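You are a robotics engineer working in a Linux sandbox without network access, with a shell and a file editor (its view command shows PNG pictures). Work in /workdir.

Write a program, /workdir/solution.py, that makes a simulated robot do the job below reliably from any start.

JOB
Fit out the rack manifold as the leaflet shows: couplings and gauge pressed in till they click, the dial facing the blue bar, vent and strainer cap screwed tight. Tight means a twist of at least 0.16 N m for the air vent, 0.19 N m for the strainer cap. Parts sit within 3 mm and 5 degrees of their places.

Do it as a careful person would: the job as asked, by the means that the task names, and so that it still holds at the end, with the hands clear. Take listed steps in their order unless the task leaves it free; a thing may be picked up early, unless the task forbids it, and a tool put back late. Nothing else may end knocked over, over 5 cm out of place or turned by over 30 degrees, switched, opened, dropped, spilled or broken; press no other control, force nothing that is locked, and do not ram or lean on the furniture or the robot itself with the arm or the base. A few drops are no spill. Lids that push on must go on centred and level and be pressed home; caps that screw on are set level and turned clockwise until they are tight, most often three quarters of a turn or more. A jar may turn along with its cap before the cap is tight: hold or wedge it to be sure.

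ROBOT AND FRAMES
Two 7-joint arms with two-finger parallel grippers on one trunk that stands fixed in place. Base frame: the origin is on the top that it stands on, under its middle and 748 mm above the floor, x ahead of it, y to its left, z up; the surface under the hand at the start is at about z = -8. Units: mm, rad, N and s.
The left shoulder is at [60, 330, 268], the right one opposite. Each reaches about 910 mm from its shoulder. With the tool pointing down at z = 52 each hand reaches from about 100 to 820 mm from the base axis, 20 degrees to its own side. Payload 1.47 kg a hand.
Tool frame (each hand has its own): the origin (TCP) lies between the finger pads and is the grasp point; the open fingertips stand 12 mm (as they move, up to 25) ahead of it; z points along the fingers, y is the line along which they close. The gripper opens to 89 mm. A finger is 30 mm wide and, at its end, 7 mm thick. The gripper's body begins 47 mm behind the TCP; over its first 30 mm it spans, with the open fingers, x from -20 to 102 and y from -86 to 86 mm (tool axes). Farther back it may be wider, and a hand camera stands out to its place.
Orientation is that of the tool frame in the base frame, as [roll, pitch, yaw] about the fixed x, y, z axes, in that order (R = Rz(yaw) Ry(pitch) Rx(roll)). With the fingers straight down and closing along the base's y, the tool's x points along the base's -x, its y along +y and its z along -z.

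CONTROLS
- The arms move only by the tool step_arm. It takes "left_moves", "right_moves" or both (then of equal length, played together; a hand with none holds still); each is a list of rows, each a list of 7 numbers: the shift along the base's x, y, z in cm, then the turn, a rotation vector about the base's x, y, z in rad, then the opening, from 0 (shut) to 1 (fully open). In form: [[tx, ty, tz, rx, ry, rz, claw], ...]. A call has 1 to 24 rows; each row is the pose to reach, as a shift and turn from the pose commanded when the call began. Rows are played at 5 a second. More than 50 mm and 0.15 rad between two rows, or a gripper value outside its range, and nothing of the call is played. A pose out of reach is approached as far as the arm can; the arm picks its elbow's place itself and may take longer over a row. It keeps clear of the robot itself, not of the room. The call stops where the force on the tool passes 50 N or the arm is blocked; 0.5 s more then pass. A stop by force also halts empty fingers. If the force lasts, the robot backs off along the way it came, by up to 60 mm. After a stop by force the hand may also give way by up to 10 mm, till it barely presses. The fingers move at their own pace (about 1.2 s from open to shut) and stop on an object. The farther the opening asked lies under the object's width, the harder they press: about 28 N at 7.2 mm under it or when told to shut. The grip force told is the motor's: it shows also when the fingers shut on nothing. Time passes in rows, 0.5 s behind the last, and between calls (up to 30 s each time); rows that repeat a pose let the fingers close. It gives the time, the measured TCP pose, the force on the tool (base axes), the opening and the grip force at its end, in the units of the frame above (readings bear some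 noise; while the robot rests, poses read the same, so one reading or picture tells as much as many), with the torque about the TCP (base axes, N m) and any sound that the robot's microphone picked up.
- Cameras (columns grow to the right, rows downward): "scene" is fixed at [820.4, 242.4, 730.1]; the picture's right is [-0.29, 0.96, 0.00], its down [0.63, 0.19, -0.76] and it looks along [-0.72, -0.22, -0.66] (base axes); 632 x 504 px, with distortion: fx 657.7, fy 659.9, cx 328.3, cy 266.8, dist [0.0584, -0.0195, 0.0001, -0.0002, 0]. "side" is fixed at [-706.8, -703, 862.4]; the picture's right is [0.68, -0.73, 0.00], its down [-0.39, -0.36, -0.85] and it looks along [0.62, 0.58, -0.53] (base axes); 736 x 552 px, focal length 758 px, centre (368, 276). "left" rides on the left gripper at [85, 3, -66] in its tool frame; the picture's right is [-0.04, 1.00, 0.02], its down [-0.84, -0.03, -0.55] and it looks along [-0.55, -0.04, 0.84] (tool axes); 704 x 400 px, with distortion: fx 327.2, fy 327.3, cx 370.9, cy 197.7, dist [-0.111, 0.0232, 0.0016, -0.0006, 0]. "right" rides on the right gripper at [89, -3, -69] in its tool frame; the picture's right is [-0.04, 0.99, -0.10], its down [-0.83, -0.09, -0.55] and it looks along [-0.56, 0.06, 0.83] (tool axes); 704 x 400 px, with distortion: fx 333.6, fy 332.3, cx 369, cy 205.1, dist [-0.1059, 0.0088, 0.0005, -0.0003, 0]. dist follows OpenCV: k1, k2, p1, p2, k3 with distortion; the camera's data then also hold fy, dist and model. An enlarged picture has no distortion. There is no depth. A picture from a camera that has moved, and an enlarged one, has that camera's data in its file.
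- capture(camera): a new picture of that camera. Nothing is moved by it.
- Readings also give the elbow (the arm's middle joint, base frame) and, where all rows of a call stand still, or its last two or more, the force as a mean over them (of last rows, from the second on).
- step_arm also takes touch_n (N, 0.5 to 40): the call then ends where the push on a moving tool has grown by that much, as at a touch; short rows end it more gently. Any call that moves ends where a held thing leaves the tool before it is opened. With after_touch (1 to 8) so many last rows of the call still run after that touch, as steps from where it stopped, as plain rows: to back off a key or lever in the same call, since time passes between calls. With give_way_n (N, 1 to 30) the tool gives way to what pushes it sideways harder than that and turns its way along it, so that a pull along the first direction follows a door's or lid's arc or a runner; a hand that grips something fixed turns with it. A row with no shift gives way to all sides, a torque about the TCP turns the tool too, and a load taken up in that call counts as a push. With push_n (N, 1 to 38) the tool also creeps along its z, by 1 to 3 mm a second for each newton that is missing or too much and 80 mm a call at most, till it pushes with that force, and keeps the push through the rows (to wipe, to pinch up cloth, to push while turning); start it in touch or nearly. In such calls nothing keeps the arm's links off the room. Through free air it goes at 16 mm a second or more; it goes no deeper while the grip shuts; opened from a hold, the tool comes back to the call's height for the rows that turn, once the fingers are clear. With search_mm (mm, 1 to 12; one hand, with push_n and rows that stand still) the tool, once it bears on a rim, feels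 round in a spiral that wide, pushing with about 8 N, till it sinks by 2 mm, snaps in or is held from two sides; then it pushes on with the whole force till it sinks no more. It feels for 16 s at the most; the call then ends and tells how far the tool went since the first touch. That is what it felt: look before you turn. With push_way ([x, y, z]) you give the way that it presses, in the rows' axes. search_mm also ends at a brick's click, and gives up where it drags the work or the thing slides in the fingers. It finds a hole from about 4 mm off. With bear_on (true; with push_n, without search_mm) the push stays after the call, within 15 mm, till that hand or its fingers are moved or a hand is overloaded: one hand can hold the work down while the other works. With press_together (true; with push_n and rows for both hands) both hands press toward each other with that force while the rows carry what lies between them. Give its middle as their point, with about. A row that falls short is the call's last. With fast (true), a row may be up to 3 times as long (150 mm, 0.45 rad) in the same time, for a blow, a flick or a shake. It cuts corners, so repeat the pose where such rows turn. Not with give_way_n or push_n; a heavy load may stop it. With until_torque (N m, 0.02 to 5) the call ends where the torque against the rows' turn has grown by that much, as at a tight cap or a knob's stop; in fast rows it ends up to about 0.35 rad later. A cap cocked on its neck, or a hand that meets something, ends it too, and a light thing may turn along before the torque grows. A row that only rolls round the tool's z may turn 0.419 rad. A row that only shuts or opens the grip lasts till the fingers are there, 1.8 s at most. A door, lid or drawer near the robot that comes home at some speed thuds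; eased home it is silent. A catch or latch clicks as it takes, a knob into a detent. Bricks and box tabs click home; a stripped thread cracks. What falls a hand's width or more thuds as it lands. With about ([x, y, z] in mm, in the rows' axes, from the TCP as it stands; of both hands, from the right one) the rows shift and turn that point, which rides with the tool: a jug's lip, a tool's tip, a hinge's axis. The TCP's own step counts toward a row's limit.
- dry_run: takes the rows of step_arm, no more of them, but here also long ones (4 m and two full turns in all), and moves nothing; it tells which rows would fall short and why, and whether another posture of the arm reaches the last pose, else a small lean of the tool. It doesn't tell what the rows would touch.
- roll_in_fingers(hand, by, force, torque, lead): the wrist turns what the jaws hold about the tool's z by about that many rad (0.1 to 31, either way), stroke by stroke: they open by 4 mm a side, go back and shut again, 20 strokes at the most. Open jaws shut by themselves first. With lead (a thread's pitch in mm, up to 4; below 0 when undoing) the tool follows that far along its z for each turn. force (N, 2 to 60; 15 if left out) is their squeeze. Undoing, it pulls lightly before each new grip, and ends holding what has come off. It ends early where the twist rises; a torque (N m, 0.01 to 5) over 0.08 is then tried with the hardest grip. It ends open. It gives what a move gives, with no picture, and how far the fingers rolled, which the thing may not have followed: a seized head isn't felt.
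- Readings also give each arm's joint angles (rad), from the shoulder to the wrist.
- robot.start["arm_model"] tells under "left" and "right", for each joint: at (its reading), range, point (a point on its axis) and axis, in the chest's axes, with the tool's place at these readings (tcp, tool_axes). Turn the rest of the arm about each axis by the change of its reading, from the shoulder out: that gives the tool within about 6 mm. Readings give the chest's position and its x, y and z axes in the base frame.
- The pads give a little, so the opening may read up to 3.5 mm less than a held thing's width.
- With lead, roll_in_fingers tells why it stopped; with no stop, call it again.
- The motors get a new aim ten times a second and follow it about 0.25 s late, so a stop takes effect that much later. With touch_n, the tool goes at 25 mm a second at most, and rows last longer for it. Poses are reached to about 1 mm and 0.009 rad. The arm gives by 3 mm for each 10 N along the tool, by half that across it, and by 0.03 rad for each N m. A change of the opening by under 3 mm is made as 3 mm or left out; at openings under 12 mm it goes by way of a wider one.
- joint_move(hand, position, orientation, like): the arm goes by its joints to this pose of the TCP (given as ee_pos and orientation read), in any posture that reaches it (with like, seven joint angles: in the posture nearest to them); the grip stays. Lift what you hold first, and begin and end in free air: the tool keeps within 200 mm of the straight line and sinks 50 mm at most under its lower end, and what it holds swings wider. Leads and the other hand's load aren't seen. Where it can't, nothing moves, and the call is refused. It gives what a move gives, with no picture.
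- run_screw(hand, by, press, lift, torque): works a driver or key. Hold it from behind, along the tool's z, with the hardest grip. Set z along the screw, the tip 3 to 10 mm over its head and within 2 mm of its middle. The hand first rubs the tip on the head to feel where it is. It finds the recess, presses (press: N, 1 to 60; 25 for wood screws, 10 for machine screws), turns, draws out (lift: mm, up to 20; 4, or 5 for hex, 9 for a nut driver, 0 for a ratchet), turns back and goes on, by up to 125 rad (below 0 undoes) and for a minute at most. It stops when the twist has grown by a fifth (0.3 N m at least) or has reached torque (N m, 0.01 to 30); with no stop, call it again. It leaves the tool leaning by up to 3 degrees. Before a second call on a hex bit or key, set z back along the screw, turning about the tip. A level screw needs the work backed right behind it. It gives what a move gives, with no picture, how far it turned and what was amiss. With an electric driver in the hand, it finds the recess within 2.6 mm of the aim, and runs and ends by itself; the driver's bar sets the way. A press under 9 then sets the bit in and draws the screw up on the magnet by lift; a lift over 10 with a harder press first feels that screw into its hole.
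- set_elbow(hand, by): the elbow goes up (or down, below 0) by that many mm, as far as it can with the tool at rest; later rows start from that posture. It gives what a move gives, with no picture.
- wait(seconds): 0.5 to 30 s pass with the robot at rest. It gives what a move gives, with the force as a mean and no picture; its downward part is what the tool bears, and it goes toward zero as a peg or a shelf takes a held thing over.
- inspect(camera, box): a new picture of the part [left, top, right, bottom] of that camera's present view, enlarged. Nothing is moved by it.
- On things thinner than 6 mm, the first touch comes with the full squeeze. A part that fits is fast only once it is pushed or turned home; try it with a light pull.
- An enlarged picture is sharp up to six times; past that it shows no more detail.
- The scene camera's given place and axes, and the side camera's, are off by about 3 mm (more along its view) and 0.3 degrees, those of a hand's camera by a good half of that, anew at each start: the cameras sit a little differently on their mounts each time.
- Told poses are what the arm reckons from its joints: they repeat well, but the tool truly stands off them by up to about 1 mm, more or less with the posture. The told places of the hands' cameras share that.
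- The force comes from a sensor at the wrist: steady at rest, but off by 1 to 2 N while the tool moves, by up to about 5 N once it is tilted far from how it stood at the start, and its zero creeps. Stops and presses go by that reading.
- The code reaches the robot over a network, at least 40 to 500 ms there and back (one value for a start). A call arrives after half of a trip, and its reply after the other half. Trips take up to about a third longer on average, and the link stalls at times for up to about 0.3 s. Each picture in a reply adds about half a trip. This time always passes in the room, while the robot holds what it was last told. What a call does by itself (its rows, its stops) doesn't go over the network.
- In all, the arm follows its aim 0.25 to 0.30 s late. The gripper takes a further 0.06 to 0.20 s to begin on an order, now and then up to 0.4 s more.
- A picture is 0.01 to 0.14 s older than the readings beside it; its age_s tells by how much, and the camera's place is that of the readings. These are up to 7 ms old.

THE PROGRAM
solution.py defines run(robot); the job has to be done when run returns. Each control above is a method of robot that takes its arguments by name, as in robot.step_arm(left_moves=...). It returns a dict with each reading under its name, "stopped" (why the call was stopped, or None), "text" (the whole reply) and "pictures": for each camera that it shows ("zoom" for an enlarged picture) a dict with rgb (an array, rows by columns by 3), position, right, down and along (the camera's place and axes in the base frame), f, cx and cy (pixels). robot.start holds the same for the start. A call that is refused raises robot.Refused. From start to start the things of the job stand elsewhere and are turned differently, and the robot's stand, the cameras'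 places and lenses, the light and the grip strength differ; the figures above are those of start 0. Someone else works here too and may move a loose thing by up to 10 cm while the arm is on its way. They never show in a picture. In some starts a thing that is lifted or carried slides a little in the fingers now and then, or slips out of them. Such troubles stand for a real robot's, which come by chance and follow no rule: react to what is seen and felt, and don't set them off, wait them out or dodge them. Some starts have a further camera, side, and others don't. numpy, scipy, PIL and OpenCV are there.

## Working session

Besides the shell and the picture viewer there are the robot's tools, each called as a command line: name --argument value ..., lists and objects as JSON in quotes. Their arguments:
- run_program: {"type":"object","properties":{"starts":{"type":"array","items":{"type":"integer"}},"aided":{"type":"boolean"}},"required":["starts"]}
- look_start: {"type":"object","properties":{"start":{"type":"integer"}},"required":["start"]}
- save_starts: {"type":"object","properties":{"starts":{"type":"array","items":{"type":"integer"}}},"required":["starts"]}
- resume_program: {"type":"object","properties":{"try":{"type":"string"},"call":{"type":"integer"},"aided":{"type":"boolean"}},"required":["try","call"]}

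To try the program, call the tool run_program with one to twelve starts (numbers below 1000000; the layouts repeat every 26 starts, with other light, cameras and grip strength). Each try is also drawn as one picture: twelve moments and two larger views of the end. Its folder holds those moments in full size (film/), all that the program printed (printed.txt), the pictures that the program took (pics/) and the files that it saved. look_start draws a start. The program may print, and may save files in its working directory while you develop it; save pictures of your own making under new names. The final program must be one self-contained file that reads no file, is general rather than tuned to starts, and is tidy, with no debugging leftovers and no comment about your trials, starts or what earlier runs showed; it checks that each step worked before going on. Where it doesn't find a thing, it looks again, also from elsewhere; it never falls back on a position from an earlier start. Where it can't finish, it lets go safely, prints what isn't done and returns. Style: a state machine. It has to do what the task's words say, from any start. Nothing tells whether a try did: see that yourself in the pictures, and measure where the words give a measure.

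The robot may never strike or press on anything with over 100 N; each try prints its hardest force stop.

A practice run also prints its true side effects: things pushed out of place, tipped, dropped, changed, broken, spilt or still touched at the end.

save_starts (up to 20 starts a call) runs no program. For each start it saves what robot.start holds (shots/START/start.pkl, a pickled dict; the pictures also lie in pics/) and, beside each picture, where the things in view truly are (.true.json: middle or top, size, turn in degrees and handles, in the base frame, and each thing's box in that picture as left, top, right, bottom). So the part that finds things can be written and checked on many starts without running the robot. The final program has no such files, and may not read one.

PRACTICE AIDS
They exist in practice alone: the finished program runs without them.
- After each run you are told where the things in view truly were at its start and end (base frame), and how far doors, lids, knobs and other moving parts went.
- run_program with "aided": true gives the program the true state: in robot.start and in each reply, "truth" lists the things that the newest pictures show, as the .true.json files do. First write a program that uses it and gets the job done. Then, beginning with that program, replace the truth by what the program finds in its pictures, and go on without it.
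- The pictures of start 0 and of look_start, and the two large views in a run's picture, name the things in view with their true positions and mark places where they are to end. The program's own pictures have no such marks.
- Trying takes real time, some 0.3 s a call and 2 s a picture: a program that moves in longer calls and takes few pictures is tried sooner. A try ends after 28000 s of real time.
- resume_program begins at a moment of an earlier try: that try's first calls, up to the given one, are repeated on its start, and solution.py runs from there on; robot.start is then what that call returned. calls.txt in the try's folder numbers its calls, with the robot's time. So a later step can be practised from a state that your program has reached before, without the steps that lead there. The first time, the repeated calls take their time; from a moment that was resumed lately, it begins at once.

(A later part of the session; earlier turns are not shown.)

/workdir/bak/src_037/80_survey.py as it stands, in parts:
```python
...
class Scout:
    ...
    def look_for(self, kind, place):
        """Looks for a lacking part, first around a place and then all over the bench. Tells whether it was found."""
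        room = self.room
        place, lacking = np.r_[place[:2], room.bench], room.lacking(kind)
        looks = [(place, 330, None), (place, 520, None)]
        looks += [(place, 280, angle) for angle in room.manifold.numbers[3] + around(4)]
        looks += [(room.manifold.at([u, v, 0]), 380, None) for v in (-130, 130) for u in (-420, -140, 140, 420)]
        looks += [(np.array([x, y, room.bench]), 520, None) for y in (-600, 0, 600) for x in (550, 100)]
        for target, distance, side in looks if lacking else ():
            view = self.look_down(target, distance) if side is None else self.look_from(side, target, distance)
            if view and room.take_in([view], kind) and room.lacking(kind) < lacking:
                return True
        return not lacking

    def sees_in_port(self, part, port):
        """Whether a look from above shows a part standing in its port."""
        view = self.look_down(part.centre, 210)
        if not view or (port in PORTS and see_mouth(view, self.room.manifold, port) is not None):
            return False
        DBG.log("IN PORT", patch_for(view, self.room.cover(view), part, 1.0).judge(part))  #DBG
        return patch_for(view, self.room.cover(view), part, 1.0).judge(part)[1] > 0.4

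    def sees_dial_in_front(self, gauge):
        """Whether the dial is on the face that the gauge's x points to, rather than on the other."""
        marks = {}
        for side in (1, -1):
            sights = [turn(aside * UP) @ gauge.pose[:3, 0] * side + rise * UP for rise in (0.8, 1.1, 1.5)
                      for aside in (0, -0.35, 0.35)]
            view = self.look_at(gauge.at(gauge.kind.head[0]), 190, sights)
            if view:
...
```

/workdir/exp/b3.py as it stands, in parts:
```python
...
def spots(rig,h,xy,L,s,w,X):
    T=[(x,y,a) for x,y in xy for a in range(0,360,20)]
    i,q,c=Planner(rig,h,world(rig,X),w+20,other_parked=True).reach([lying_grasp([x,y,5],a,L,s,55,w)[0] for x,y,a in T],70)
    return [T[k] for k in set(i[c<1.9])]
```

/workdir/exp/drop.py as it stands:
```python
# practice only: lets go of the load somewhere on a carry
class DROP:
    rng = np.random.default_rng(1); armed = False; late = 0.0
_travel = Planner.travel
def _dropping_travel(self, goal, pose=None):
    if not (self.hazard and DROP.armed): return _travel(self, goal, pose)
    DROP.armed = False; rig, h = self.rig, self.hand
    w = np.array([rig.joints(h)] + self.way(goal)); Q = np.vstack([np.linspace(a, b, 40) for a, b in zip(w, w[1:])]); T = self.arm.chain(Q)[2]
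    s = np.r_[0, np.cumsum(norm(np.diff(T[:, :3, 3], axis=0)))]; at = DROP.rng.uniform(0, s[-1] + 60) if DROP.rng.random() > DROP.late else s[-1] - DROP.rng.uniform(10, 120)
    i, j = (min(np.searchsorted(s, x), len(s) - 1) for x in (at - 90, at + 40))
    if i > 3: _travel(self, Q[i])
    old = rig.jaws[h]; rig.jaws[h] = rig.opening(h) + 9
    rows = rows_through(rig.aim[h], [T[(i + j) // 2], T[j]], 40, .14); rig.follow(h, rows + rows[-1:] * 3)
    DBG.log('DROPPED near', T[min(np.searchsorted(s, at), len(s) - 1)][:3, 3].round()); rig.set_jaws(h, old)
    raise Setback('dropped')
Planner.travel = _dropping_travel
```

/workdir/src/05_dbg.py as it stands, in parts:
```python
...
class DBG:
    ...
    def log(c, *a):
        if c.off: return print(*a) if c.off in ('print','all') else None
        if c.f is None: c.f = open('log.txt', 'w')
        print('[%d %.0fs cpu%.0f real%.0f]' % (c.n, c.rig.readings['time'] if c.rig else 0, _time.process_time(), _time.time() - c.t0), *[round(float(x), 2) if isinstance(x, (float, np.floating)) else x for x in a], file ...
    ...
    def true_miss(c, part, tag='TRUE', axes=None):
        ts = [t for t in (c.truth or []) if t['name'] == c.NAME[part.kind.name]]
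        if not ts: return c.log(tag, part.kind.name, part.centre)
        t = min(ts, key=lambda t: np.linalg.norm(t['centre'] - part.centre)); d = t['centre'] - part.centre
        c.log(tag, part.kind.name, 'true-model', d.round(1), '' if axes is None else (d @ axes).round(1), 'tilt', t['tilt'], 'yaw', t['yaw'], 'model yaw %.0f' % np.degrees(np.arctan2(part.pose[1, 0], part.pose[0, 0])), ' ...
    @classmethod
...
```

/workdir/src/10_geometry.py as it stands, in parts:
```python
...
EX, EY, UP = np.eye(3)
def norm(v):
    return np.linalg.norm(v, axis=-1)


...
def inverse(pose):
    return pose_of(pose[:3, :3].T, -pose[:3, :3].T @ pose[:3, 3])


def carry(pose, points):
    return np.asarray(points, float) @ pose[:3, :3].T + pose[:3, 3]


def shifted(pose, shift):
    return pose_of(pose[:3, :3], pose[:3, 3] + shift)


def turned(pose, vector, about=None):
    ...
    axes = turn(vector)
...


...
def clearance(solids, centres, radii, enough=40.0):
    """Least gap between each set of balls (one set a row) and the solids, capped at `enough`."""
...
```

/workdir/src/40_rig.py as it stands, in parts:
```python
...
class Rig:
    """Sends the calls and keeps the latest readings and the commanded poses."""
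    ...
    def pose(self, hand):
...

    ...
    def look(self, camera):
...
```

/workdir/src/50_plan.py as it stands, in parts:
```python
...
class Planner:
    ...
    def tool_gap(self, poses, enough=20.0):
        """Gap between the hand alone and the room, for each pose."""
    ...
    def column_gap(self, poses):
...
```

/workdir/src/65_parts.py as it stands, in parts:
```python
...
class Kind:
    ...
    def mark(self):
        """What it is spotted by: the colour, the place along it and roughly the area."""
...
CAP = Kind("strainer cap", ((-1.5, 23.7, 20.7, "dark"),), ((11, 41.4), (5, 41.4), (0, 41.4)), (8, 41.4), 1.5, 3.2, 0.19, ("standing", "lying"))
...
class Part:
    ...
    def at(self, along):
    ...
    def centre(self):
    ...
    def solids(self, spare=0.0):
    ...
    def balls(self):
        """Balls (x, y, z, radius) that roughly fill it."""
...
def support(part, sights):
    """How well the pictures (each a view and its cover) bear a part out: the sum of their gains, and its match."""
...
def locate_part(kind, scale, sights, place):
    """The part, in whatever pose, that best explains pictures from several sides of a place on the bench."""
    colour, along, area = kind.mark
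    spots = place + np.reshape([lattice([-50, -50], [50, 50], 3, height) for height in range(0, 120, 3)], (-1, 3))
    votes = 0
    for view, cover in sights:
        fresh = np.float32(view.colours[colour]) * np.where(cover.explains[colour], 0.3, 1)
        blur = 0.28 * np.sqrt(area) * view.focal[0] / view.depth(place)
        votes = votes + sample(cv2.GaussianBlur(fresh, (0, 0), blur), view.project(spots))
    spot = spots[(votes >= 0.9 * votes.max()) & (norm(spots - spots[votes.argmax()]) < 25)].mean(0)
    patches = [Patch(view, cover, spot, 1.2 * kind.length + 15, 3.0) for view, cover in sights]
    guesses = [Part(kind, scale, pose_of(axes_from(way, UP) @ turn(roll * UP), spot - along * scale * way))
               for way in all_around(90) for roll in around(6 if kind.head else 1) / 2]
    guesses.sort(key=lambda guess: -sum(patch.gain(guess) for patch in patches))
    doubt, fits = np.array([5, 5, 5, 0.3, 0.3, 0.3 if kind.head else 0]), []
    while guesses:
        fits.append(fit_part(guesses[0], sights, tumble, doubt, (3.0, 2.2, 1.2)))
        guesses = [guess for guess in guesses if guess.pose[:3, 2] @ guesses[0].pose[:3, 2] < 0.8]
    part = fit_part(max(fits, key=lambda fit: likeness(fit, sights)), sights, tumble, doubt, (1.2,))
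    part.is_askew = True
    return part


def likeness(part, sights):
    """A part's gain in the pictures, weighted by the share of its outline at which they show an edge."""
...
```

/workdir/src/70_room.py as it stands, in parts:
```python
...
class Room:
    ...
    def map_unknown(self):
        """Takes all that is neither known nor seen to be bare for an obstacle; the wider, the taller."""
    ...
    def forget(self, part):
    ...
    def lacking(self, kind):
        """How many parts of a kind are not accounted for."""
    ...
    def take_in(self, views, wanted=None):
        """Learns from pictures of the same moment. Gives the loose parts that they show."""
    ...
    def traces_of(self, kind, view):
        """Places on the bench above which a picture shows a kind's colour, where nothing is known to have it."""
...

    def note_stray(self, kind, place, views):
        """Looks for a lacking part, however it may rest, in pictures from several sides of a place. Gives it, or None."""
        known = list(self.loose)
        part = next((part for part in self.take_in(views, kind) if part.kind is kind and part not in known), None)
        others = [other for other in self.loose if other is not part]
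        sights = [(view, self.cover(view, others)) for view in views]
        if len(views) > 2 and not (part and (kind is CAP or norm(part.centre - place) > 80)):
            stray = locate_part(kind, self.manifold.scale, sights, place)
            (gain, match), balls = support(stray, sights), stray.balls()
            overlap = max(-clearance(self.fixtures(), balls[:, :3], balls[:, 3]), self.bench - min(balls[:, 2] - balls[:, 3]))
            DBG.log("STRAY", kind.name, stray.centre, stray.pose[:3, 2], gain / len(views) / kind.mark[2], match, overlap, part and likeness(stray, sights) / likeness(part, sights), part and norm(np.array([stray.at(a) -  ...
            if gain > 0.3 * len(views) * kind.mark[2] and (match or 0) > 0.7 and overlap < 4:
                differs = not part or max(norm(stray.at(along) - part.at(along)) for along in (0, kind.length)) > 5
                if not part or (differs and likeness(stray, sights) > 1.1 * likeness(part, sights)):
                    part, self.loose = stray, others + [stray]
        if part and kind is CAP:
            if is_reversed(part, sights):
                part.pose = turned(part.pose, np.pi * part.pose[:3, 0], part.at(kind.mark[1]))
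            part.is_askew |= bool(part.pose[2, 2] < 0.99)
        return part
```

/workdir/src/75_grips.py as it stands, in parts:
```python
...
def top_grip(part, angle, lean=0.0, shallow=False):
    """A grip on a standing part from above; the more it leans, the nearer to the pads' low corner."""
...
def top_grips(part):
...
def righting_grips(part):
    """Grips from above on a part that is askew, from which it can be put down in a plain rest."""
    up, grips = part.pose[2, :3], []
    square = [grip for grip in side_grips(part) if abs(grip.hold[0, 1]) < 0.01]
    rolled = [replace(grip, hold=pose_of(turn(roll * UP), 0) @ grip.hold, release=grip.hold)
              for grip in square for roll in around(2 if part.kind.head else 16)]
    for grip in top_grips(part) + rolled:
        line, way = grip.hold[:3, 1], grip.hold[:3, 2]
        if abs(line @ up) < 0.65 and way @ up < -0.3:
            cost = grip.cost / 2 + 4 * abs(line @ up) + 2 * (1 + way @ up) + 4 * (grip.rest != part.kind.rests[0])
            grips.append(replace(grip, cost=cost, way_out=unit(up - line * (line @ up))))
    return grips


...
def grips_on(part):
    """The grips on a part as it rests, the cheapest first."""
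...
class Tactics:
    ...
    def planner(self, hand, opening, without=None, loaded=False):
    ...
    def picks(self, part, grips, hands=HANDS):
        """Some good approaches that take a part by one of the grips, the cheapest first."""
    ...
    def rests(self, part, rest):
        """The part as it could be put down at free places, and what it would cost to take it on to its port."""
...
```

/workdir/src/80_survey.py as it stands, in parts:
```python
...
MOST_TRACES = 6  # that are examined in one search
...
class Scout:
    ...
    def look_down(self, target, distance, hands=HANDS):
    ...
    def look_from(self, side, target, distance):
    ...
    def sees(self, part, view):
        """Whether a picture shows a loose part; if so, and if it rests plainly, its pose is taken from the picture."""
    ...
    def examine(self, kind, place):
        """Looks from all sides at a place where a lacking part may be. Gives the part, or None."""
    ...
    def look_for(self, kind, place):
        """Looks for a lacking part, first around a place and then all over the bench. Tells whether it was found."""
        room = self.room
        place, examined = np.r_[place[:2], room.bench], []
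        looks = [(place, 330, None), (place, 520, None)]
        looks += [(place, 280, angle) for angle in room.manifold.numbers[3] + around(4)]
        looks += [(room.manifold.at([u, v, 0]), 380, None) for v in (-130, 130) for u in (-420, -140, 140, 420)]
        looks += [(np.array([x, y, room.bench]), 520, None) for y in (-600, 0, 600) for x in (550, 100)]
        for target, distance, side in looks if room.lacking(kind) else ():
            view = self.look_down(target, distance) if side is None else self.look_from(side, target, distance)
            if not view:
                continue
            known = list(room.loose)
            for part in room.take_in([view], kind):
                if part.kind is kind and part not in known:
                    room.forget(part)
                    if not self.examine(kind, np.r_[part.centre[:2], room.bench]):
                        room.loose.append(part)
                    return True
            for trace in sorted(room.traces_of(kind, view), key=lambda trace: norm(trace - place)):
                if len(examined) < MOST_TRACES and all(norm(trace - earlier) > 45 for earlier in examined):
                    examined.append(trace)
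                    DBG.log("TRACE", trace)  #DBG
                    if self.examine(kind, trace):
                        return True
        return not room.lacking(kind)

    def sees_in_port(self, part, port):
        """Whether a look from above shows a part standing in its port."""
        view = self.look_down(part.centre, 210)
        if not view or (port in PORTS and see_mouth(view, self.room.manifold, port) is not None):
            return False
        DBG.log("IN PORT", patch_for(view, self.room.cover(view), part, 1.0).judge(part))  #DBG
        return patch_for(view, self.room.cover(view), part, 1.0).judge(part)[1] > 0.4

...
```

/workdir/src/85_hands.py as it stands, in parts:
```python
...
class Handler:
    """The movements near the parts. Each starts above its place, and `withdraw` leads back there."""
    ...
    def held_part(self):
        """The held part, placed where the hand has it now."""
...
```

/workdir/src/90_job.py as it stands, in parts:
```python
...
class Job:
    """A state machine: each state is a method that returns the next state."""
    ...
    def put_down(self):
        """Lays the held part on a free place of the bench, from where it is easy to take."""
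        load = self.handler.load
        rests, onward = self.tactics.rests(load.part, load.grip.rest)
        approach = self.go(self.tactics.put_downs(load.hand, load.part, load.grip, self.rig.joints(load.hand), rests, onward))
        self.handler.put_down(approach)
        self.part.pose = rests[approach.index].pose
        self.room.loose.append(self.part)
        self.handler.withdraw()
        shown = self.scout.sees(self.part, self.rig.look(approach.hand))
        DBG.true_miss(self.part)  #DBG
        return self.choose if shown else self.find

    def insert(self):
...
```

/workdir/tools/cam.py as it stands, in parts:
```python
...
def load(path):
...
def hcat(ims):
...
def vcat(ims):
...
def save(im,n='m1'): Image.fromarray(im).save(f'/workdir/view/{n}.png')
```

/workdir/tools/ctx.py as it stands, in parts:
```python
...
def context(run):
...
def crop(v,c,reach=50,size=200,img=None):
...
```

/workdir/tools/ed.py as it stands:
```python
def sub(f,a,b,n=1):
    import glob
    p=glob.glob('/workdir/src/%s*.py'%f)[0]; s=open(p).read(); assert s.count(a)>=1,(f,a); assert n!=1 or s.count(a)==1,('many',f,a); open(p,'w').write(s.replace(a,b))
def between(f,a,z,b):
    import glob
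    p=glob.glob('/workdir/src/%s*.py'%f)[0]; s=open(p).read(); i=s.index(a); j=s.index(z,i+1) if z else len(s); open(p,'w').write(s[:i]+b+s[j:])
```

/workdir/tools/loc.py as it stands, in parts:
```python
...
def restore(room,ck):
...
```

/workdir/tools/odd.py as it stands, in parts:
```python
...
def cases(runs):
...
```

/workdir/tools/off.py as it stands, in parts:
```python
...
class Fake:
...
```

run_program --starts '[195,196,197]' --aided true

```text
start 195: the program ran to its end; ended at 1048 s after 417 calls; force stops 0; side effects: none; picture: runs/038_start195/film.png
truly, at the start (base frame, mm): mesh strainer middle [244.0, 314.0, 20.0], turned -82.0 degrees; blue port coupling middle [205.0, 286.0, 7.0], turned 142.0 degrees; blue port coupling middle [585.0, 240.0, 7.0], turned 81.0 degrees; blue port coupling middle [360.0, 411.0, 7.0], turned 171.0 degrees; red port coupling middle [308.0, 349.0, 7.0], turned 103.0 degrees; red port coupling middle [525.0, 466.0, 7.0], turned 31.0 degrees; red port coupling middle [484.0, 621.0, 7.0], turned 160.0 degrees; strainer cap middle [112.0, -148.0, 8.0], turned 137.0 degrees; air vent middle [17.0, 120.0, 9.0], turned -130.0 degrees; push-in gauge middle [178.0, 213.0, 6.0], turned 17.0 degrees; manifold leaflet middle [559.0, 20.0, 126.0], turned -140.0 degrees
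truly, at the end (base frame, mm): mesh strainer middle [292.0, 352.0, 7.0], turned -1.0 degrees; blue port coupling middle [259.0, 340.0, 6.0], turned 35.0 degrees; blue port coupling middle [435.0, 258.0, 18.0], turned 132.0 degrees; blue port coupling middle [338.0, 396.0, 7.0], turned -147.0 degrees; red port coupling middle [318.0, 351.0, 6.0], turned 11.0 degrees; red port coupling middle [525.0, 466.0, 7.0], turned 31.0 degrees; red port coupling middle [484.0, 621.0, 7.0], turned 160.0 degrees; strainer cap middle [363.0, -13.0, 20.0], turned -56.0 degrees; air vent middle [211.0, 81.0, 9.0], turned -25.0 degrees; push-in gauge middle [165.0, 353.0, 35.0], turned -73.0 degrees
Not done: red 1 (not reached)
Not done: red 2 (not reached)
Not done: red 3 (not reached)
Not done: blue 1 (the right hand met something on its way down)
Not done: blue 2 (dropped)
Not done: blue 3 (not reached)
Not done: strainer (dropped)
Not done: cap (the strainer cap is not where it was)
Not done: vent (dropped)
Not done: gauge (dropped)

start 196: the program ran to its end; ended at 1940 s after 845 calls; force stops 0; side effects: none; picture: runs/038_start196/film.png
truly, at the start (base frame, mm): mesh strainer middle [126.0, -523.0, 20.0], turned -22.0 degrees; blue port coupling middle [319.0, 237.0, 6.0], turned 52.0 degrees; blue port coupling middle [184.0, -156.0, 6.0], turned 26.0 degrees; blue port coupling middle [209.0, 89.0, 6.0], turned 177.0 degrees; red port coupling middle [400.0, -36.0, 6.0], turned -159.0 degrees; red port coupling middle [498.0, 108.0, 6.0], turned -170.0 degrees; red port coupling middle [395.0, -222.0, 6.0], turned 177.0 degrees; strainer cap middle [463.0, -524.0, 7.0], turned 44.0 degrees; air vent middle [397.0, -401.0, 9.0],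 turned -27.0 degrees; push-in gauge middle [186.0, -259.0, 6.0], turned -37.0 degrees; manifold leaflet middle [565.0, -203.0, 129.0], turned -96.0 degrees
truly, at the end (base frame, mm): mesh strainer middle [104.0, -80.0, 7.0], turned 46.0 degrees; blue port coupling middle [139.0, -14.0, 6.0], turned -32.0 degrees; blue port coupling middle [204.0, -198.0, 6.0], turned 119.0 degrees; blue port coupling middle [130.0, -70.0, 6.0], turned 46.0 degrees; red port coupling middle [446.0, 34.0, 6.0], turned 143.0 degrees; red port coupling middle [480.0, 19.0, 6.0], turned 171.0 degrees; red port coupling middle [395.0, -222.0, 6.0], turned 177.0 degrees; strainer cap middle [503.0, 238.0, 7.0], turned 46.0 degrees; air vent middle [421.0, -343.0, 9.0], turned 174.0 degrees; push-in gauge middle [19.0, -140.0, 6.0], turned -89.0 degrees
Not done: red 1 (dropped)
Not done: red 2 (dropped)
Not done: red 3 (not reached)
Not done: blue 1 (not reached)
Not done: blue 2 (dropped)
Not done: blue 3 (dropped)
Not done: strainer (dropped)
Not done: cap (dropped)
Not done: vent (dropped)
Not done: gauge (dropped)

start 197: the program ran to its end; ended at 1478 s after 671 calls; force stops 0; side effects: none; picture: runs/038_start197/film.png
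truly, at the start (base frame, mm): mesh strainer middle [169.0, -222.0, 23.0], turned -40.0 degrees; blue port coupling middle [538.0, -4.0, 10.0], turned 25.0 degrees; blue port coupling middle [397.0, -79.0, 27.0], turned -122.0 degrees; blue port coupling middle [426.0, 61.0, 10.0], turned -44.0 degrees; red port coupling middle [182.0, 91.0, 10.0], turned 46.0 degrees; red port coupling middle [195.0, 244.0, 10.0], turned 37.0 degrees; red port coupling middle [460.0, -43.0, 10.0], turned 45.0 degrees; strainer cap middle [208.0, -297.0, 11.0], turned 39.0 degrees; air vent middle [429.0, -283.0, 12.0], turned 84.0 degrees; push-in gauge middle [443.0, -163.0, 9.0], turned -124.0 degrees; manifold leaflet middle [616.0, -285.0, 123.0], turned -89.0 degrees
truly, at the end (base frame, mm): mesh strainer middle [149.0, -294.0, 10.0], turned -178.0 degrees; blue port coupling middle [538.0, -4.0, 10.0], turned 25.0 degrees; blue port coupling middle [470.0, -3.0, 10.0], turned 161.0 degrees; blue port coupling middle [538.0, 171.0, 10.0], turned -110.0 degrees; red port coupling middle [182.0, 91.0, 10.0], turned 46.0 degrees; red port coupling middle [195.0, 244.0, 10.0], turned 37.0 degrees; red port coupling middle [428.0, -81.0, 10.0], turned 130.0 degrees; strainer cap middle [140.0, -100.0, 19.0], turned -135.0 degrees; air vent middle [431.0, -379.0, 12.0], turned 134.0 degrees; push-in gauge middle [616.0, 80.0, 9.0], turned 70.0 degrees
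Not done: red 1 (dropped)
Not done: red 2 (not reached)
Not done: red 3 (not reached)
Not done: blue 1 (not reached)
Not done: blue 2 (not reached)
Not done: blue 3 (dropped)
Not done: strainer (dropped)
Not done: cap (dropped)
Not done: vent (dropped)
Not done: gauge (the left arm was stopped on its way)
```

```bash
cd /workdir; for s in 195 196 197; do echo == $s; grep -h 'RESULT\|SETBACK' runs/038_start$s/log.txt | grep -v 'Setback dropped' | sed -E 's/ cpu[0-9]+ real[0-9]+//; s/RESULT //; s/true-model //; s/ yaw.*foot\/top/ ft/; s/ [0-9]+s\]/]/; s/ +/ /g' | cut -c1-110; done
```

```text
== 195
[43] ---- drop blue coupling
[82] examined lying blue coupling [1.4 0.5 1.6] tilt 90 ft [-9.4 12.6]
[82] ---- drop blue coupling
[98] SETBACK Setback the left arm was stopped on its way
[112] examined lying blue coupling [ 0.1 -0.2 1.6] tilt 90 ft [-12.4 15.6]
[112] ---- drop strainer cap
[153] nothing at [357.66 -8.12 -5.99]
[153] ---- drop blue coupling
[187] examined standing blue coupling [11.6 8.9 -4.1] tilt 90 ft [ 10. -17.1]
[187] ---- drop air vent
[223] examined lying air vent [-0.1 -0.1 1.4] tilt 90 ft [-17.6 20.4]
[223] ---- drop strainer
[258] examined lying strainer [-0. -0.7 1. ] tilt 90 ft [-12. 15.]
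[258] ---- drop strainer cap
[290] SETBACK Misplaced the strainer cap is not where it was
[304] nothing at [ 524.55 -261.73 -5.99]
[304] ---- drop strainer
[346] examined lying strainer [1.8 1.2 1. ] tilt 90 ft [-11. 14.]
[346] ---- drop gauge
[382] examined askew gauge [389.5 580.5 -25.1] tilt 180 ft [-77. 27.8]
[382] askew 109 gauge [389.5 580.5 -25.1] tilt 180 ft [-77. 27.8]
[382] GIVEN UP 1
[382] noplan strainer cap [ 524.55 -261.73 6.34]
[382] noplan strainer cap [ 524.55 -261.73 6.34]
[382] ---- drop blue coupling
[394] SETBACK Misplaced the right hand met something on its way down
[415] examined lying blue coupling [ 0.6 -0.3 0.6] tilt 90 ft [-15.4 17.6]
[415] noplan strainer cap [ 524.55 -261.73 6.34]
[415] noplan strainer cap [ 524.55 -261.73 6.34]
== 196
[43] ---- drop strainer cap
[67] examined standing strainer cap [-0. 0.5 -0.8] tilt 0 ft [-0.2 -0.5]
[67] ---- drop strainer
[108] examined askew strainer [ 0.2 -0.1 -0.1] tilt 90 ft [-12.2 12. ]
[108] askew 88 strainer [ 0.2 -0.1 -0.1] tilt 90 ft [-12.2 12. ]
[108] plan 7.43 lying [-0.84 -0.54 0. ]
[118] SETBACK Setback the right arm was stopped: stopped (right hand): the held thing left the tool; the comma
[132] examined lying strainer [-0.3 -0.1 -0.5] tilt 90 ft [-12.5 11.5]
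[132] ---- drop blue coupling
[172] examined lying blue coupling [-0.2 -0.8 -0.8] tilt 90 ft [-13.8 13.2]
[172] ---- drop strainer cap
[205] examined askew strainer cap [ 1.8 -1.8 -0.3] tilt 90 ft [-31.3 30.7]
[205] askew 90 strainer cap [ 1.8 -1.8 -0.3] tilt 90 ft [-31.3 30.7]
[205] plan 5.86 lying [-1. 0. 0.]
[227] askew 90 strainer cap [-1. 0. -1.3] tilt 90 ft [-32.3 29.7]
[227] plan 5.11 lying [-1. 0. 0.]
[242] askew 90 strainer cap [-1. -1. -1.3] tilt 90 ft [-32.3 29.7]
[242] plan 3.97 standing [-0.48 0. -0.88]
[267] askew 0 strainer cap [ 4. 1. -0.8] tilt 0 ft [-0.2 -0.5]
[267] plan 0.31 standing [ 0. 0. -1.]
[289] askew 0 strainer cap [ 3. -1. -0.8] tilt 0 ft [-0.2 -0.5]
[289] plan 0.01 standing [ 0. 0. -1.]
[304] askew 0 strainer cap [ 3. -2. -0.8] tilt 0 ft [-0.2 -0.5]
[304] GIVEN UP 6
[304] ---- drop gauge
[380] ---- drop red coupling
[413] examined lying red coupling [-0.4 -0.1 -0.8] tilt 90 ft [-14.8 14.2]
[413] ---- drop red coupling
[446] examined lying red coupling [ 0.3 0.6 -0.8] tilt 90 ft [-16.8 16.2]
[446] ---- drop gauge
[474] examined askew gauge [-0.7 -0.8 -0.9] tilt 72 ft [-21.7 18.9]
[474] askew 70 gauge [-0.7 -0.8 -0.9] tilt 72 ft [-21.7 18.9]
[474] plan 5.31 standing [ 0. 0.72 -0.7 ]
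[491] askew 0 gauge [1. 0. 0.] tilt 0 ft [-0.2 -0.8]
[491] plan 0.59 lying [ 0.44 -0. -0.9 ]
[508] askew 90 gauge [-1. 0. -0.3] tilt 90 ft [-11.3 10.7]
[508] plan 0.62 lying [-0.94 0. -0.34]
[523] askew 90 gauge [ 0. 0. -0.3] tilt 90 ft [-11.3 10.7]
[523] plan 0.5 lying [-0.94 0. -0.34]
[538] askew 90 gauge [-1. 0. -0.3] tilt 90 ft [-11.3 10.7]
[538] plan 0.51 lying [-0.94 0. -0.34]
[553] askew 90 gauge [-1. 0. -0.3] tilt 90 ft [-11.3 10.7]
[553] GIVEN UP 6
[553] ---- drop blue coupling
[586] examined askew blue coupling [-0.4 -0.2 1.1] tilt 121 ft [-43.6 44.8]
[586] askew 123 blue coupling [-0.4 -0.2 1.1] tilt 121 ft [-43.6 44.8]
[586] plan 5.8 lying [-1. -0.04 0. ]
[632] examined lying blue coupling [-0.4 0. -0.8] tilt 90 ft [-11.8 11.2]
[632] ---- drop air vent
[672] examined lying air vent [-0.1 -0.3 -0.2] tilt 90 ft [-15.2 14.8]
[672] ---- drop air vent
[714] examined lying air vent [-0.2 -0.3 -0.2] tilt 90 ft [-19.2 18.8]
[714] ---- drop strainer
[751] examined lying strainer [-0.5 -0.1 -0.5] tilt 90 ft [-15.5 14.5]
[751] ---- drop strainer
[802] examined lying strainer [-0.3 -0.4 -0.5] tilt 90 ft [-17.5 16.5]
[802] ---- drop blue coupling
[841] examined lying blue coupling [ 0.1 -0.3 -0.8] tilt 90 ft [-14.8 14.2]
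== 197
[44] ---- drop strainer cap
[85] examined standing strainer cap [ 0. 0.4 -0.3] tilt 0 ft [-0.5 -1.1]
[85] ---- drop red coupling
[116] examined lying red coupling [-0.4 -0. -0.3] tilt 90 ft [-15.3 13.7]
[116] ---- drop strainer cap
[149] examined standing strainer cap [ 1. 1.2 -0.3] tilt 0 ft [-0.5 -1.1]
[149] ---- drop gauge
[185] examined lying gauge [ 0.2 -0.9 -0.8] tilt 90 ft [-11.8 10.2]
[185] ---- drop strainer
[226] nothing at [ 409.42 -274.19 -1.5 ]
[244] examined askew strainer [-0.3 1.2 1.1] tilt 41 ft [-8.3 10.5]
[244] askew 40 strainer [-0.3 1.2 1.1] tilt 41 ft [-8.3 10.5]
[244] GIVEN UP 1
[244] ---- drop gauge
[265] ---- drop gauge
[272] SETBACK Setback the red coupling has moved
[272] ---- drop strainer cap
[298] examined standing strainer cap [ 0.3 1.9 -0.3] tilt 0 ft [-0.5 -1.1]
[298] ---- drop gauge
[302] SETBACK Setback the gauge has moved
[303] ---- drop air vent
[344] examined lying air vent [ 0.3 -0. -0.7] tilt 90 ft [-16.7 15.3]
[344] ---- drop gauge
[355] SETBACK Setback the left arm was stopped on its way
[368] examined askew gauge [-0.3 0.5 -1.4] tilt 72 ft [-22.3 19.4]
[368] askew 70 gauge [-0.3 0.5 -1.4] tilt 72 ft [-22.3 19.4]
[368] plan 6.79 lying [-0. 0.98 -0.21]
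[387] askew 90 gauge [2. 0. 7.2] tilt 72 ft [-27.8 42.2]
[387] plan 0.52 lying [-0.94 0. 0.34]
[394] SETBACK Misplaced the left jaws read 36 mm instead of 48 mm
[412] examined askew gauge [ 1.9 0.9 -0.8] tilt 72 ft [-21.7 20.1]
[412] askew 70 gauge [ 1.9 0.9 -0.8] tilt 72 ft [-21.7 20.1]
[412] plan 5.4 standing [ 0. 0.72 -0.7 ]
[428] askew 0 gauge [ 0. 0. -0.8] tilt 0 ft [-0.5 -1.1]
[428] plan 0.65 lying [ 0.44 -0. -0.9 ]
[436] SETBACK Setback the left arm was stopped on its way
[453] examined lying gauge [ 0.5 0.2 -0.8] tilt 90 ft [-11.8 10.2]
[453] ---- drop strainer cap
[481] examined askew strainer cap [0.2 2.3 1.3] tilt 180 ft [-24.5 26.1]
[481] askew 180 strainer cap [0.2 2.3 1.3] tilt 180 ft [-24.5 26.1]
[481] plan 7.89 lying [-0.13 0.55 0.82]
[501] askew 90 strainer cap [-2. 0. -9.9] tilt 180 ft [-22.9 2.1]
[501] plan 4.18 standing [-0.48 0. -0.88]
[551] examined askew strainer cap [-0.5 0.1 -0.9] tilt 90 ft [-26.9 25.1]
[551] askew 90 strainer cap [-0.5 0.1 -0.9] tilt 90 ft [-26.9 25.1]
[551] plan 4.98 lying [-0.94 0. -0.34]
[573] askew 90 strainer cap [ 0. 1. -1.9] tilt 90 ft [-28.9 26.1]
[573] plan 4.58 lying [-0.94 0. -0.34]
[588] askew 90 strainer cap [ 0. 0. -1.9] tilt 90 ft [-28.9 26.1]
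[588] plan 4.58 lying [-0.94 0. -0.34]
[603] askew 90 strainer cap [ 0. 0. -1.9] tilt 90 ft [-28.9 26.1]
[603] GIVEN UP 6
[603] ---- drop blue coupling
[630] examined lying blue coupling [ 0.6 0. -0.3] tilt 90 ft [-16.3 14.7]
[630] ---- drop blue coupling
[665] examined lying blue coupling [ 0.9 -0. -0.3] tilt 90 ft [-14.3 12.7]
```

```bash
cd /workdir && cat > tools/oddv.py <<'E'
"""oddv.py RUN:N ... : the views of examinations"""
from odd import *
rows=[]
for a in sys.argv[1:]:
    r,k=a.split(':'); run=glob.glob('/workdir/runs/*_start'+r)[-1].split('/')[-1]
    for run,n,vs,room,ck in cases([run]):
        if n['n']==int(k.rstrip('t')):
            c=n['place']+15*UP if k[-1]!='t' else np.array(n['truth']['centre']); print(a,n['place'],n['truth']['centre'],(carry(inverse(room.manifold.pose),n['truth']['centre'])/room.manifold.scale).round())
            ims=[(255*(crop(v,c,70,170)/255.)**.7).astype(np.uint8) for v in vs]; cv2.putText(ims[0],a,(2,11),0,.4,(255,255,0),1); rows.append(hcat(ims))
save(vcat(rows))
E
rm -f view/*; python3 tools/oddv.py 195:153 195:187 195:304 195:382 197:226 197:244 196:108 196:586; python3 tools/at.py 196 318 380 120 | grep -v '\. ' | head -30
```

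```text
195:153 [357.66  -8.12  -5.99] [363.0, -13.0, 20.0] [149. 148.  25.]
195:187 [420.97 248.3   -5.99] [435.0, 258.0, 18.0] [-75.  -0.  23.]
195:304 [ 524.55 -261.73   -5.99] [363.0, -13.0, 20.0] [149. 148.  25.]
195:382 [-183.98 -153.54   -5.99] [165.0, 353.0, 35.0] [  58. -241.   39.]
197:226 [ 409.42 -274.19   -1.5 ] [149.0, -306.0, 24.0] [ 113. -161.   24.]
197:244 [ 140.14 -301.57   -1.5 ] [149.0, -306.0, 24.0] [ 113. -161.   24.]
196:108 [ 274.01 -418.29   -4.82] [273.0, -450.0, 7.0] [239.  -6.  11.]
196:586 [ 240.12 -164.47   -4.82] [236.0, -186.0, 20.0] [ -4. -64.  23.]
[319] SETBACK Setback dropped
[319] STATE recover gauge
[321] STATE find gauge
[380] STATE _choose gauge
[380] RESULT ---- drop red coupling
[380] STATE pick red 1
```

View /workdir/view/m1.png

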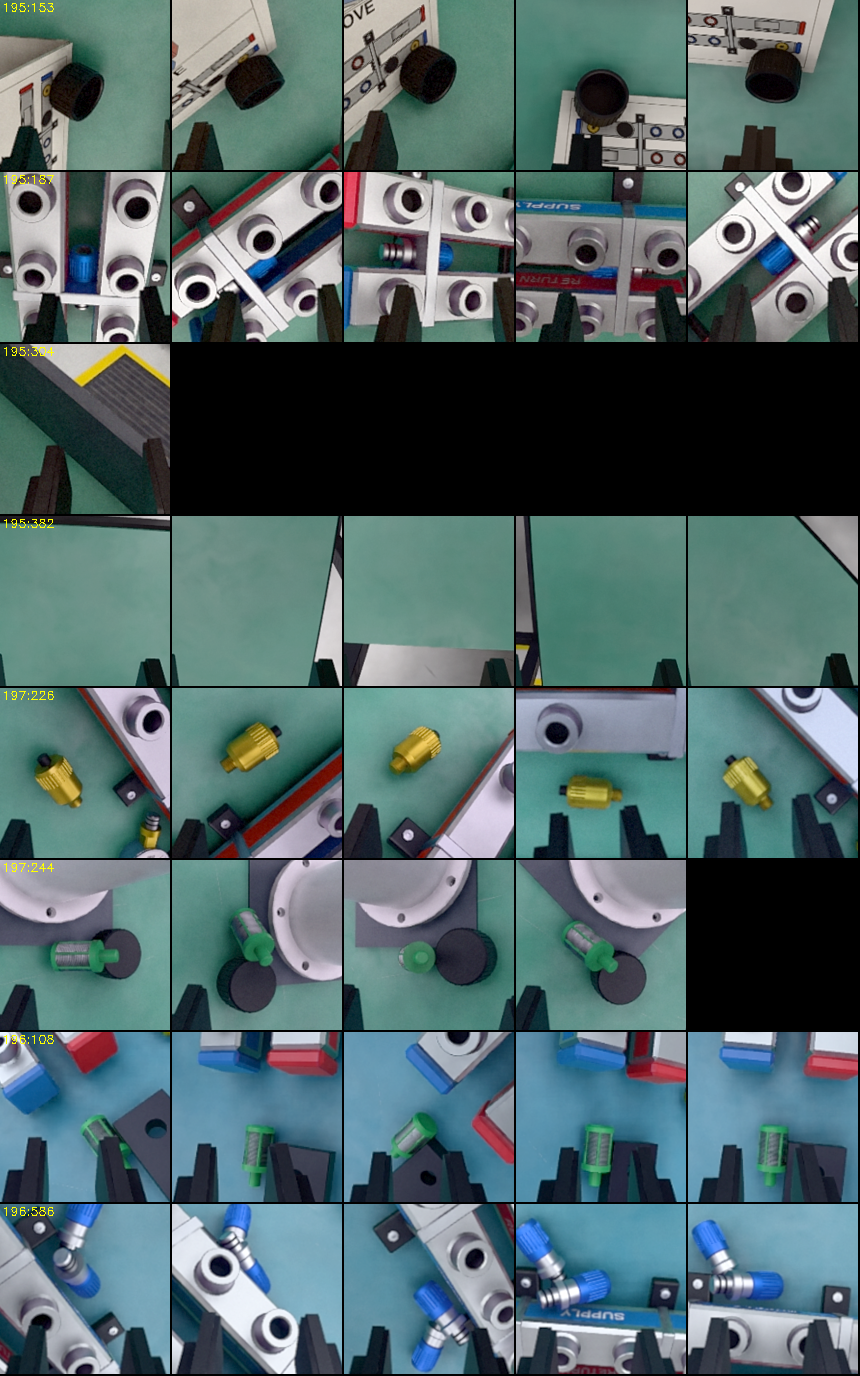

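```bash
cd /workdir && grep -h STRAY runs/038*/log.txt | sed -E 's/ cpu[0-9]+ real[0-9]+//; s/ [0-9]+s\]/]/; s/ +/ /g; s/STRAY//; s/\[[^]]*\] \[[^]]*\] / /2' | cut -c1-130; cat > /tmp/t.py <<'E'
import sys; sys.path.insert(0,'/workdir/tools')
from loc import *
vs,no,room=context('038_start197'); ck=[c for c in no if c['tag']=='check' and c['n']==573][0]; restore(room,ck); room.map_unknown(); DBG.off='quiet'
rig=Rig(Fake(197%26)); T=Tactics(rig,room); p=[x for x in room.loose if x.kind is CAP][0]; p.is_askew=True
R,on=T.rests(p,'lying'); print(np.c_[[r.centre[:2] for r in R[::8]],on.reshape(-1,8)].round(1)); print(p.centre,p.pose[:3,2])
for x in grips_on(p):
    if x.rest=='standing' and x.cost<3: P=(p.pose@x.hold)[None]; pl=T.planner('left',x.width+8,p); print(round(x.cost,1),P[0,:3,2],pl.tool_gap(P),pl.column_gap(P), len(T.picks(p,[x])))
E
python3 /tmp/t.py
```

```text
[82]  blue coupling [204.15 285.27 7.17] [ 0.78 -0.62 0.04] 1.53 0.96 -2.58 1.07 [0.86 3.11]
[112]  blue coupling [584.97 237.02 5.27] [-0.21 -0.98 0. ] 1.47 0.96 -0.94 1.0 [0.41 0.14]
[153]  strainer cap [363.72 -15.61 17.01] [ 0.44 -0.65 -0.62] 0.35 0.98 7.1 None None
[187]  blue coupling [434.69 260.89 19.75] [-0.71 -0.7 -0.05] 0.48 0.92 14.99 5.54 [51.91 33.82]
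[223]  air vent [210.58 80.74 6.29] [ 0.43 0.9 -0.05] 0.79 0.98 0.97 0.97 [0.53 2.81]
[258]  strainer [258.72 289.75 6.21] [ 0.4 -0.92 0.04] 0.7 0.94 -1.18 1.0 [0.66 1.19]
[346]  strainer [267.15 323.2 7.47] [0.71 0.7 0.03] 0.69 0.94 -2.45 1.24 [1.96 2.77]
[382]  gauge [-224.54 -227.51 60.1 ] [-0.53 -0.79 -0.32] 2.36 0.91 -40.0 None None
[415]  blue coupling [258.4 340.32 5.8 ] [ 0.56 -0.83 0.01] 1.49 0.95 -1.41 0.99 [0.54 0.97]
[108]  strainer [ 272.85 -449.94 7.08] [-0.08 -1. 0.03] 0.54 0.96 -0.6 2.43 [40.65 60.04]
[132]  strainer [467.28 72.33 7.35] [ 0.05 -1. 0.01] 0.74 0.97 -0.92 1.01 [0.58 0.42]
[172]  blue coupling [103.03 64.73 5.9 ] [-0.78 -0.63 -0.03] 1.53 0.96 0.29 1.06 [0.24 1.68]
[413]  red coupling [480.07 19.97 6.05] [-0.12 -0.99 -0.06] 1.14 0.91 0.67 1.05 [1.47 2.56]
[474]  gauge [182.7 -98.2 14.91] [ 0.94 -0.01 0.35] 3.4 1.11 -2.4 2.59 [ 6.51 22.89]
[586]  blue coupling [ 236.36 -185.82 18.86] [ 0.02 0.84 -0.55] 0.91 0.98 -3.76 2.56 [30.1 8.73]
[632]  blue coupling [127.43 -72.88 5.99] [ 0.72 -0.69 -0.02] 1.6 0.96 0.15 1.04 [0.21 1.49]
[672]  air vent [ 378.99 -310.23 8.34] [ 0.69 -0.72 0.02] 0.85 0.97 -0.15 0.99 [1.58 0.5 ]
[714]  air vent [ 421.49 -343.09 8.43] [ 0.1 0.99 -0.03] 0.86 0.98 0.0 1.02 [0.68 1.49]
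[751]  strainer [533.53 106.95 7.64] [0.89 0.45 0.01] 0.77 0.95 -1.22 1.0 [0.18 0.59]
[802]  strainer [104.31 -79.68 7.25] [ 0.71 -0.71 0.03] 0.73 0.96 -0.78 1.03 [1.02 0.69]
[841]  blue coupling [138.95 -13.83 6.12] [-0.53 -0.85 0.01] 1.62 0.96 -0.32 1.02 [0.99 0.49]
[116]  red coupling [427.81 -81.33 10.55] [ 0.76 0.64 -0.09] 1.24 0.88 0.27 1.02 [3.12 2.62]
[185]  gauge [ 413.16 -156.36 13.11] [0.65 0.75 0.08] 6.49 1.19 -4.57 1.02 [1.11 6.44]
[226]  strainer [ 431.54 -278.1 9.45] [0. 0.97 0.25] -0.0 None 1.1 None None
[244]  strainer [ 149.27 -307.15 22.92] [-0.01 0.64 0.77] 0.87 0.91 -4.41 None None
[344]  air vent [ 430.9 -379.42 11.17] [0.72 0.7 0.01] 0.88 0.97 0.46 1.05 [1.87 1.28]
[368]  gauge [ 458.33 -224.49 18.43] [0.81 0.48 0.34] 3.49 1.07 -2.62 1.88 [ 5.89 22.96]
[412]  gauge [560.13 119.06 17.8 ] [ 0.01 -0.94 0.34] 3.48 1.1 -2.04 3.29 [ 6.93 22.12]
[630]  blue coupling [469.22 -3.14 9.73] [-0.31 -0.95 0. ] 1.55 0.96 -0.51 1.0 [0.69 0.5 ]
[665]  blue coupling [536.69 171.4 9.42] [-0.94 0.34 -0. ] 1.6 0.95 -0.16 1.05 [0.94 1.1 ]
[[ 480.   180.     5.2   30.     4.6    5.1    5.2    4.6    4.4    4.6]
 [ 140.  -100.    30.     4.1   30.    30.    30.    30.    30.     3.7]
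 [ 460.   280.    30.    30.    30.     5.9    6.1    5.2    4.8    4.8]
 [  60.   140.     5.9   30.    30.    30.    30.    30.    30.    30. ]
 [  60.  -160.     3.7    4.1   30.    30.    30.    30.    30.    30. ]
 [ 360.   280.     5.6    5.2   30.     8.4   30.     5.2    5.2    5.1]
 [ 440.   380.    30.    30.    30.    30.     8.1    5.5    5.2   30. ]
 [ 200.   -20.    30.     4.8    5.6    7.3   30.     4.3    8.5   30. ]]
[ 140.   -100.     20.86] [ 0.71 -0.71  0.  ]
1.6 [-0.49  0.49 -0.72] [6.16] [62.83] 2
1.6 [-0.49  0.49 -0.72] [-10.16] [62.83] 0
1.7 [-0.62  0.62 -0.48] [-14.33] [61.2] 0
1.7 [-0.62  0.62 -0.48] [-45.57] [61.2] 0
```

```bash
cd /workdir && python3 - <<'E'
import sys; sys.path.insert(0,'tools')
from ed import *
sub('65','''of a place on the bench."""
    colour, along''','''of a place; or None."""
    colour, along''')
sub('65','''    spot = spots[(votes''','''    if votes.max() < 35 * len(sights):
        return None
    spot = spots[(votes''')
between('70','        if len(views) > 2 and not','        if part and kind is CAP:','''        settled = len(views) < 3 or (part and (kind is CAP or norm(part.centre - place) > 80))
        stray = None if settled else locate_part(kind, self.manifold.scale, sights, place)
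        if stray and self.is_credible(stray, sights):
            DBG.log("STRAY", kind.name, stray.centre, stray.pose[:3, 2], part and likeness(stray, sights) / likeness(part, sights))  #DBG
            same = part and max(norm(stray.at(along) - part.at(along)) for along in (0, kind.length)) < 5
            if not part or (not same and likeness(stray, sights) > 1.15 * likeness(part, sights)):
                part, self.loose = stray, others + [stray]
''')
sub('70','''    def note_stray(''','''    def is_credible(self, part, sights):
        """Whether pictures bear a part out, and something holds it up."""
        (gain, match), balls = support(part, sights), part.balls()
        DBG.log("CREDIBLE", gain / len(sights) / part.kind.mark[2], match, clearance(self.solids(), balls[:, :3], balls[:, 3]))  #DBG
        return (gain > 0.25 * len(sights) * part.kind.mark[2] and (match is None or match > 0.7)
                and clearance(self.solids(), balls[:, :3], balls[:, 3]) < 12)

    def note_stray(''')
between('80','        place, examined =','        looks = [(place, 330','''        place, lacking, examined = np.r_[place[:2], room.bench], room.lacking(kind), []
''')
between('80','        for target, distance, side in looks','    def sees_in_port','''        for target, distance, side in looks if lacking else ():
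            view = self.look_down(target, distance) if side is None else self.look_from(side, target, distance)
            if not view:
                continue
            known = list(room.loose)
            spotted = [part for part in room.take_in([view], kind) if part.kind is kind and part not in known]
            traces = sorted(room.traces_of(kind, view), key=lambda trace: norm(trace - place))
            for part in spotted:
                room.forget(part)
            for rank, spot in enumerate([np.r_[part.centre[:2], room.bench] for part in spotted] + traces):
                visits = sum(norm(spot - earlier) < 45 for earlier in examined)
                if visits < 2 if rank < len(spotted) else not visits and len(examined) < MOST_TRACES:
                    examined.append(spot)
                    self.examine(kind, spot)
                if room.lacking(kind) < lacking:
                    break
            if room.lacking(kind) < lacking:
                return True
        return not lacking

''')
sub('75','''    for grip in top_grips(part) + rolled:
''','''    upright = top_grips(part)
    if part.kind is CAP:
        # The cap is so squat that it settles by itself from a tilt, which spares the hand some of its lean.
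        upright = [replace(top_grip(part, angle, lean), release=shifted(top_grip(part, angle, 0.6 * lean).hold, 6 * abs(lean) * UP))
                   for angle in top_angles(part) for lean in np.linspace(-0.9, 0.9, 7)]
    for grip in upright + rolled:
''')
sub('90','''        shown = self.scout.sees(self.part, self.rig.look(approach.hand))
''','''        shown = not self.part.is_askew and self.scout.sees(self.part, self.rig.look(approach.hand))
''')
E
cat > exp/e32.py <<'E'
# flips the cap over and over
FLIP = [False]; _rev = is_reversed
def is_reversed(cap, sights): return _rev(cap, sights) != FLIP[0]
_c31 = Job.choose
def _choose2(self):
    room = self.room
    if not any(p.is_askew and not hasattr(p, 'given_up') for p in room.loose):
        self.count = getattr(self, 'count', 0) + 1; self.tries = 0; caps = [p for p in room.loose if p.kind is CAP]
        if self.count > 4 or not caps or caps[0].is_askew: return self.finish
        p = caps[0]; FLIP[0] ^= True; p.pose = turned(p.pose, np.pi * p.pose[:3, 0], p.at(CAP.mark[1])); p.is_askew = True; self.port = 'cap'; self.attempts['cap'] = 0; DBG.log('RESULT ---- flip')
    return _c31(self)
Job.choose = _choose2
_let = Handler.let_go
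def _let2(self):
    h = self.load.hand; self.rig.look(h); p = self.held_part(); DBG.true_miss(p, 'RESULT before release %.0f' % np.degrees(np.arccos(p.pose[2, 2]))); _let(self); self.rig.look(h); DBG.true_miss(p, 'RESULT after release')
Handler.let_go = _let2
E
python3 tools/build.py exp/drop.py exp/e31.py exp/e32.py
```

```text
(no output)
```

run_program --starts '[197,195]' --aided true

```text
start 197: the program ran to its end; ended at 785 s after 401 calls; force stops 0; side effects: none; picture: runs/039_start197/film.png
truly, at the start (base frame, mm): mesh strainer middle [169.0, -222.0, 23.0], turned -40.0 degrees; blue port coupling middle [538.0, -4.0, 10.0], turned 25.0 degrees; blue port coupling middle [397.0, -79.0, 27.0], turned -122.0 degrees; blue port coupling middle [426.0, 61.0, 10.0], turned -44.0 degrees; red port coupling middle [182.0, 91.0, 10.0], turned 46.0 degrees; red port coupling middle [195.0, 244.0, 10.0], turned 37.0 degrees; red port coupling middle [460.0, -43.0, 10.0], turned 45.0 degrees; strainer cap middle [208.0, -297.0, 11.0], turned 39.0 degrees; air vent middle [429.0, -283.0, 12.0], turned 84.0 degrees; push-in gauge middle [443.0, -163.0, 9.0], turned -124.0 degrees; manifold leaflet middle [616.0, -285.0, 123.0], turned -89.0 degrees
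truly, at the end (base frame, mm): mesh strainer middle [169.0, -222.0, 23.0], turned -40.0 degrees; blue port coupling middle [538.0, -4.0, 10.0], turned 25.0 degrees; blue port coupling middle [397.0, -79.0, 27.0], turned -122.0 degrees; blue port coupling middle [426.0, 61.0, 10.0], turned -44.0 degrees; red port coupling middle [182.0, 91.0, 10.0], turned 46.0 degrees; red port coupling middle [195.0, 244.0, 10.0], turned 37.0 degrees; red port coupling middle [460.0, -43.0, 10.0], turned 45.0 degrees; strainer cap middle [561.0, 118.0, 11.0], turned -73.0 degrees; air vent middle [429.0, -283.0, 12.0], turned 84.0 degrees; push-in gauge middle [443.0, -163.0, 9.0], turned -124.0 degrees
Not done: red 1 (not reached)
Not done: red 2 (not reached)
Not done: red 3 (not reached)
Not done: blue 1 (not reached)
Not done: blue 2 (not reached)
Not done: blue 3 (not reached)
Not done: strainer (not reached)
Not done: cap (the right hand met something on its way down)
Not done: vent (not reached)
Not done: gauge (not reached)

start 195: the program ran to its end; ended at 568 s after 263 calls; force stops 0; side effects: none; picture: runs/039_start195/film.png
truly, at the start (base frame, mm): mesh strainer middle [244.0, 314.0, 20.0], turned -82.0 degrees; blue port coupling middle [205.0, 286.0, 7.0], turned 142.0 degrees; blue port coupling middle [585.0, 240.0, 7.0], turned 81.0 degrees; blue port coupling middle [360.0, 411.0, 7.0], turned 171.0 degrees; red port coupling middle [308.0, 349.0, 7.0], turned 103.0 degrees; red port coupling middle [525.0, 466.0, 7.0], turned 31.0 degrees; red port coupling middle [484.0, 621.0, 7.0], turned 160.0 degrees; strainer cap middle [112.0, -148.0, 8.0], turned 137.0 degrees; air vent middle [17.0, 120.0, 9.0], turned -130.0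 degrees; push-in gauge middle [178.0, 213.0, 6.0], turned 17.0 degrees; manifold leaflet middle [559.0, 20.0, 126.0], turned -140.0 degrees
truly, at the end (base frame, mm): mesh strainer middle [167.0, 331.0, 20.0], turned -116.0 degrees; blue port coupling middle [193.0, 270.0, 7.0], turned -128.0 degrees; blue port coupling middle [585.0, 240.0, 7.0], turned 81.0 degrees; blue port coupling middle [197.0, 324.0, 7.0], turned -11.0 degrees; red port coupling middle [355.0, 362.0, 7.0], turned -166.0 degrees; red port coupling middle [525.0, 466.0, 7.0], turned 31.0 degrees; red port coupling middle [484.0, 621.0, 7.0], turned 160.0 degrees; strainer cap middle [261.0, -122.0, 16.0], turned -103.0 degrees; air vent middle [17.0, 120.0, 9.0], turned -130.0 degrees; push-in gauge middle [178.0, 213.0, 6.0], turned 17.0 degrees
Not done: red 1 (not reached)
Not done: red 2 (not reached)
Not done: red 3 (not reached)
Not done: blue 1 (not reached)
Not done: blue 2 (not reached)
Not done: blue 3 (dropped)
Not done: strainer (not reached)
Not done: cap (the left jaws read 31 mm instead of 43 mm)
Not done: vent (not reached)
Not done: gauge (not reached)
```

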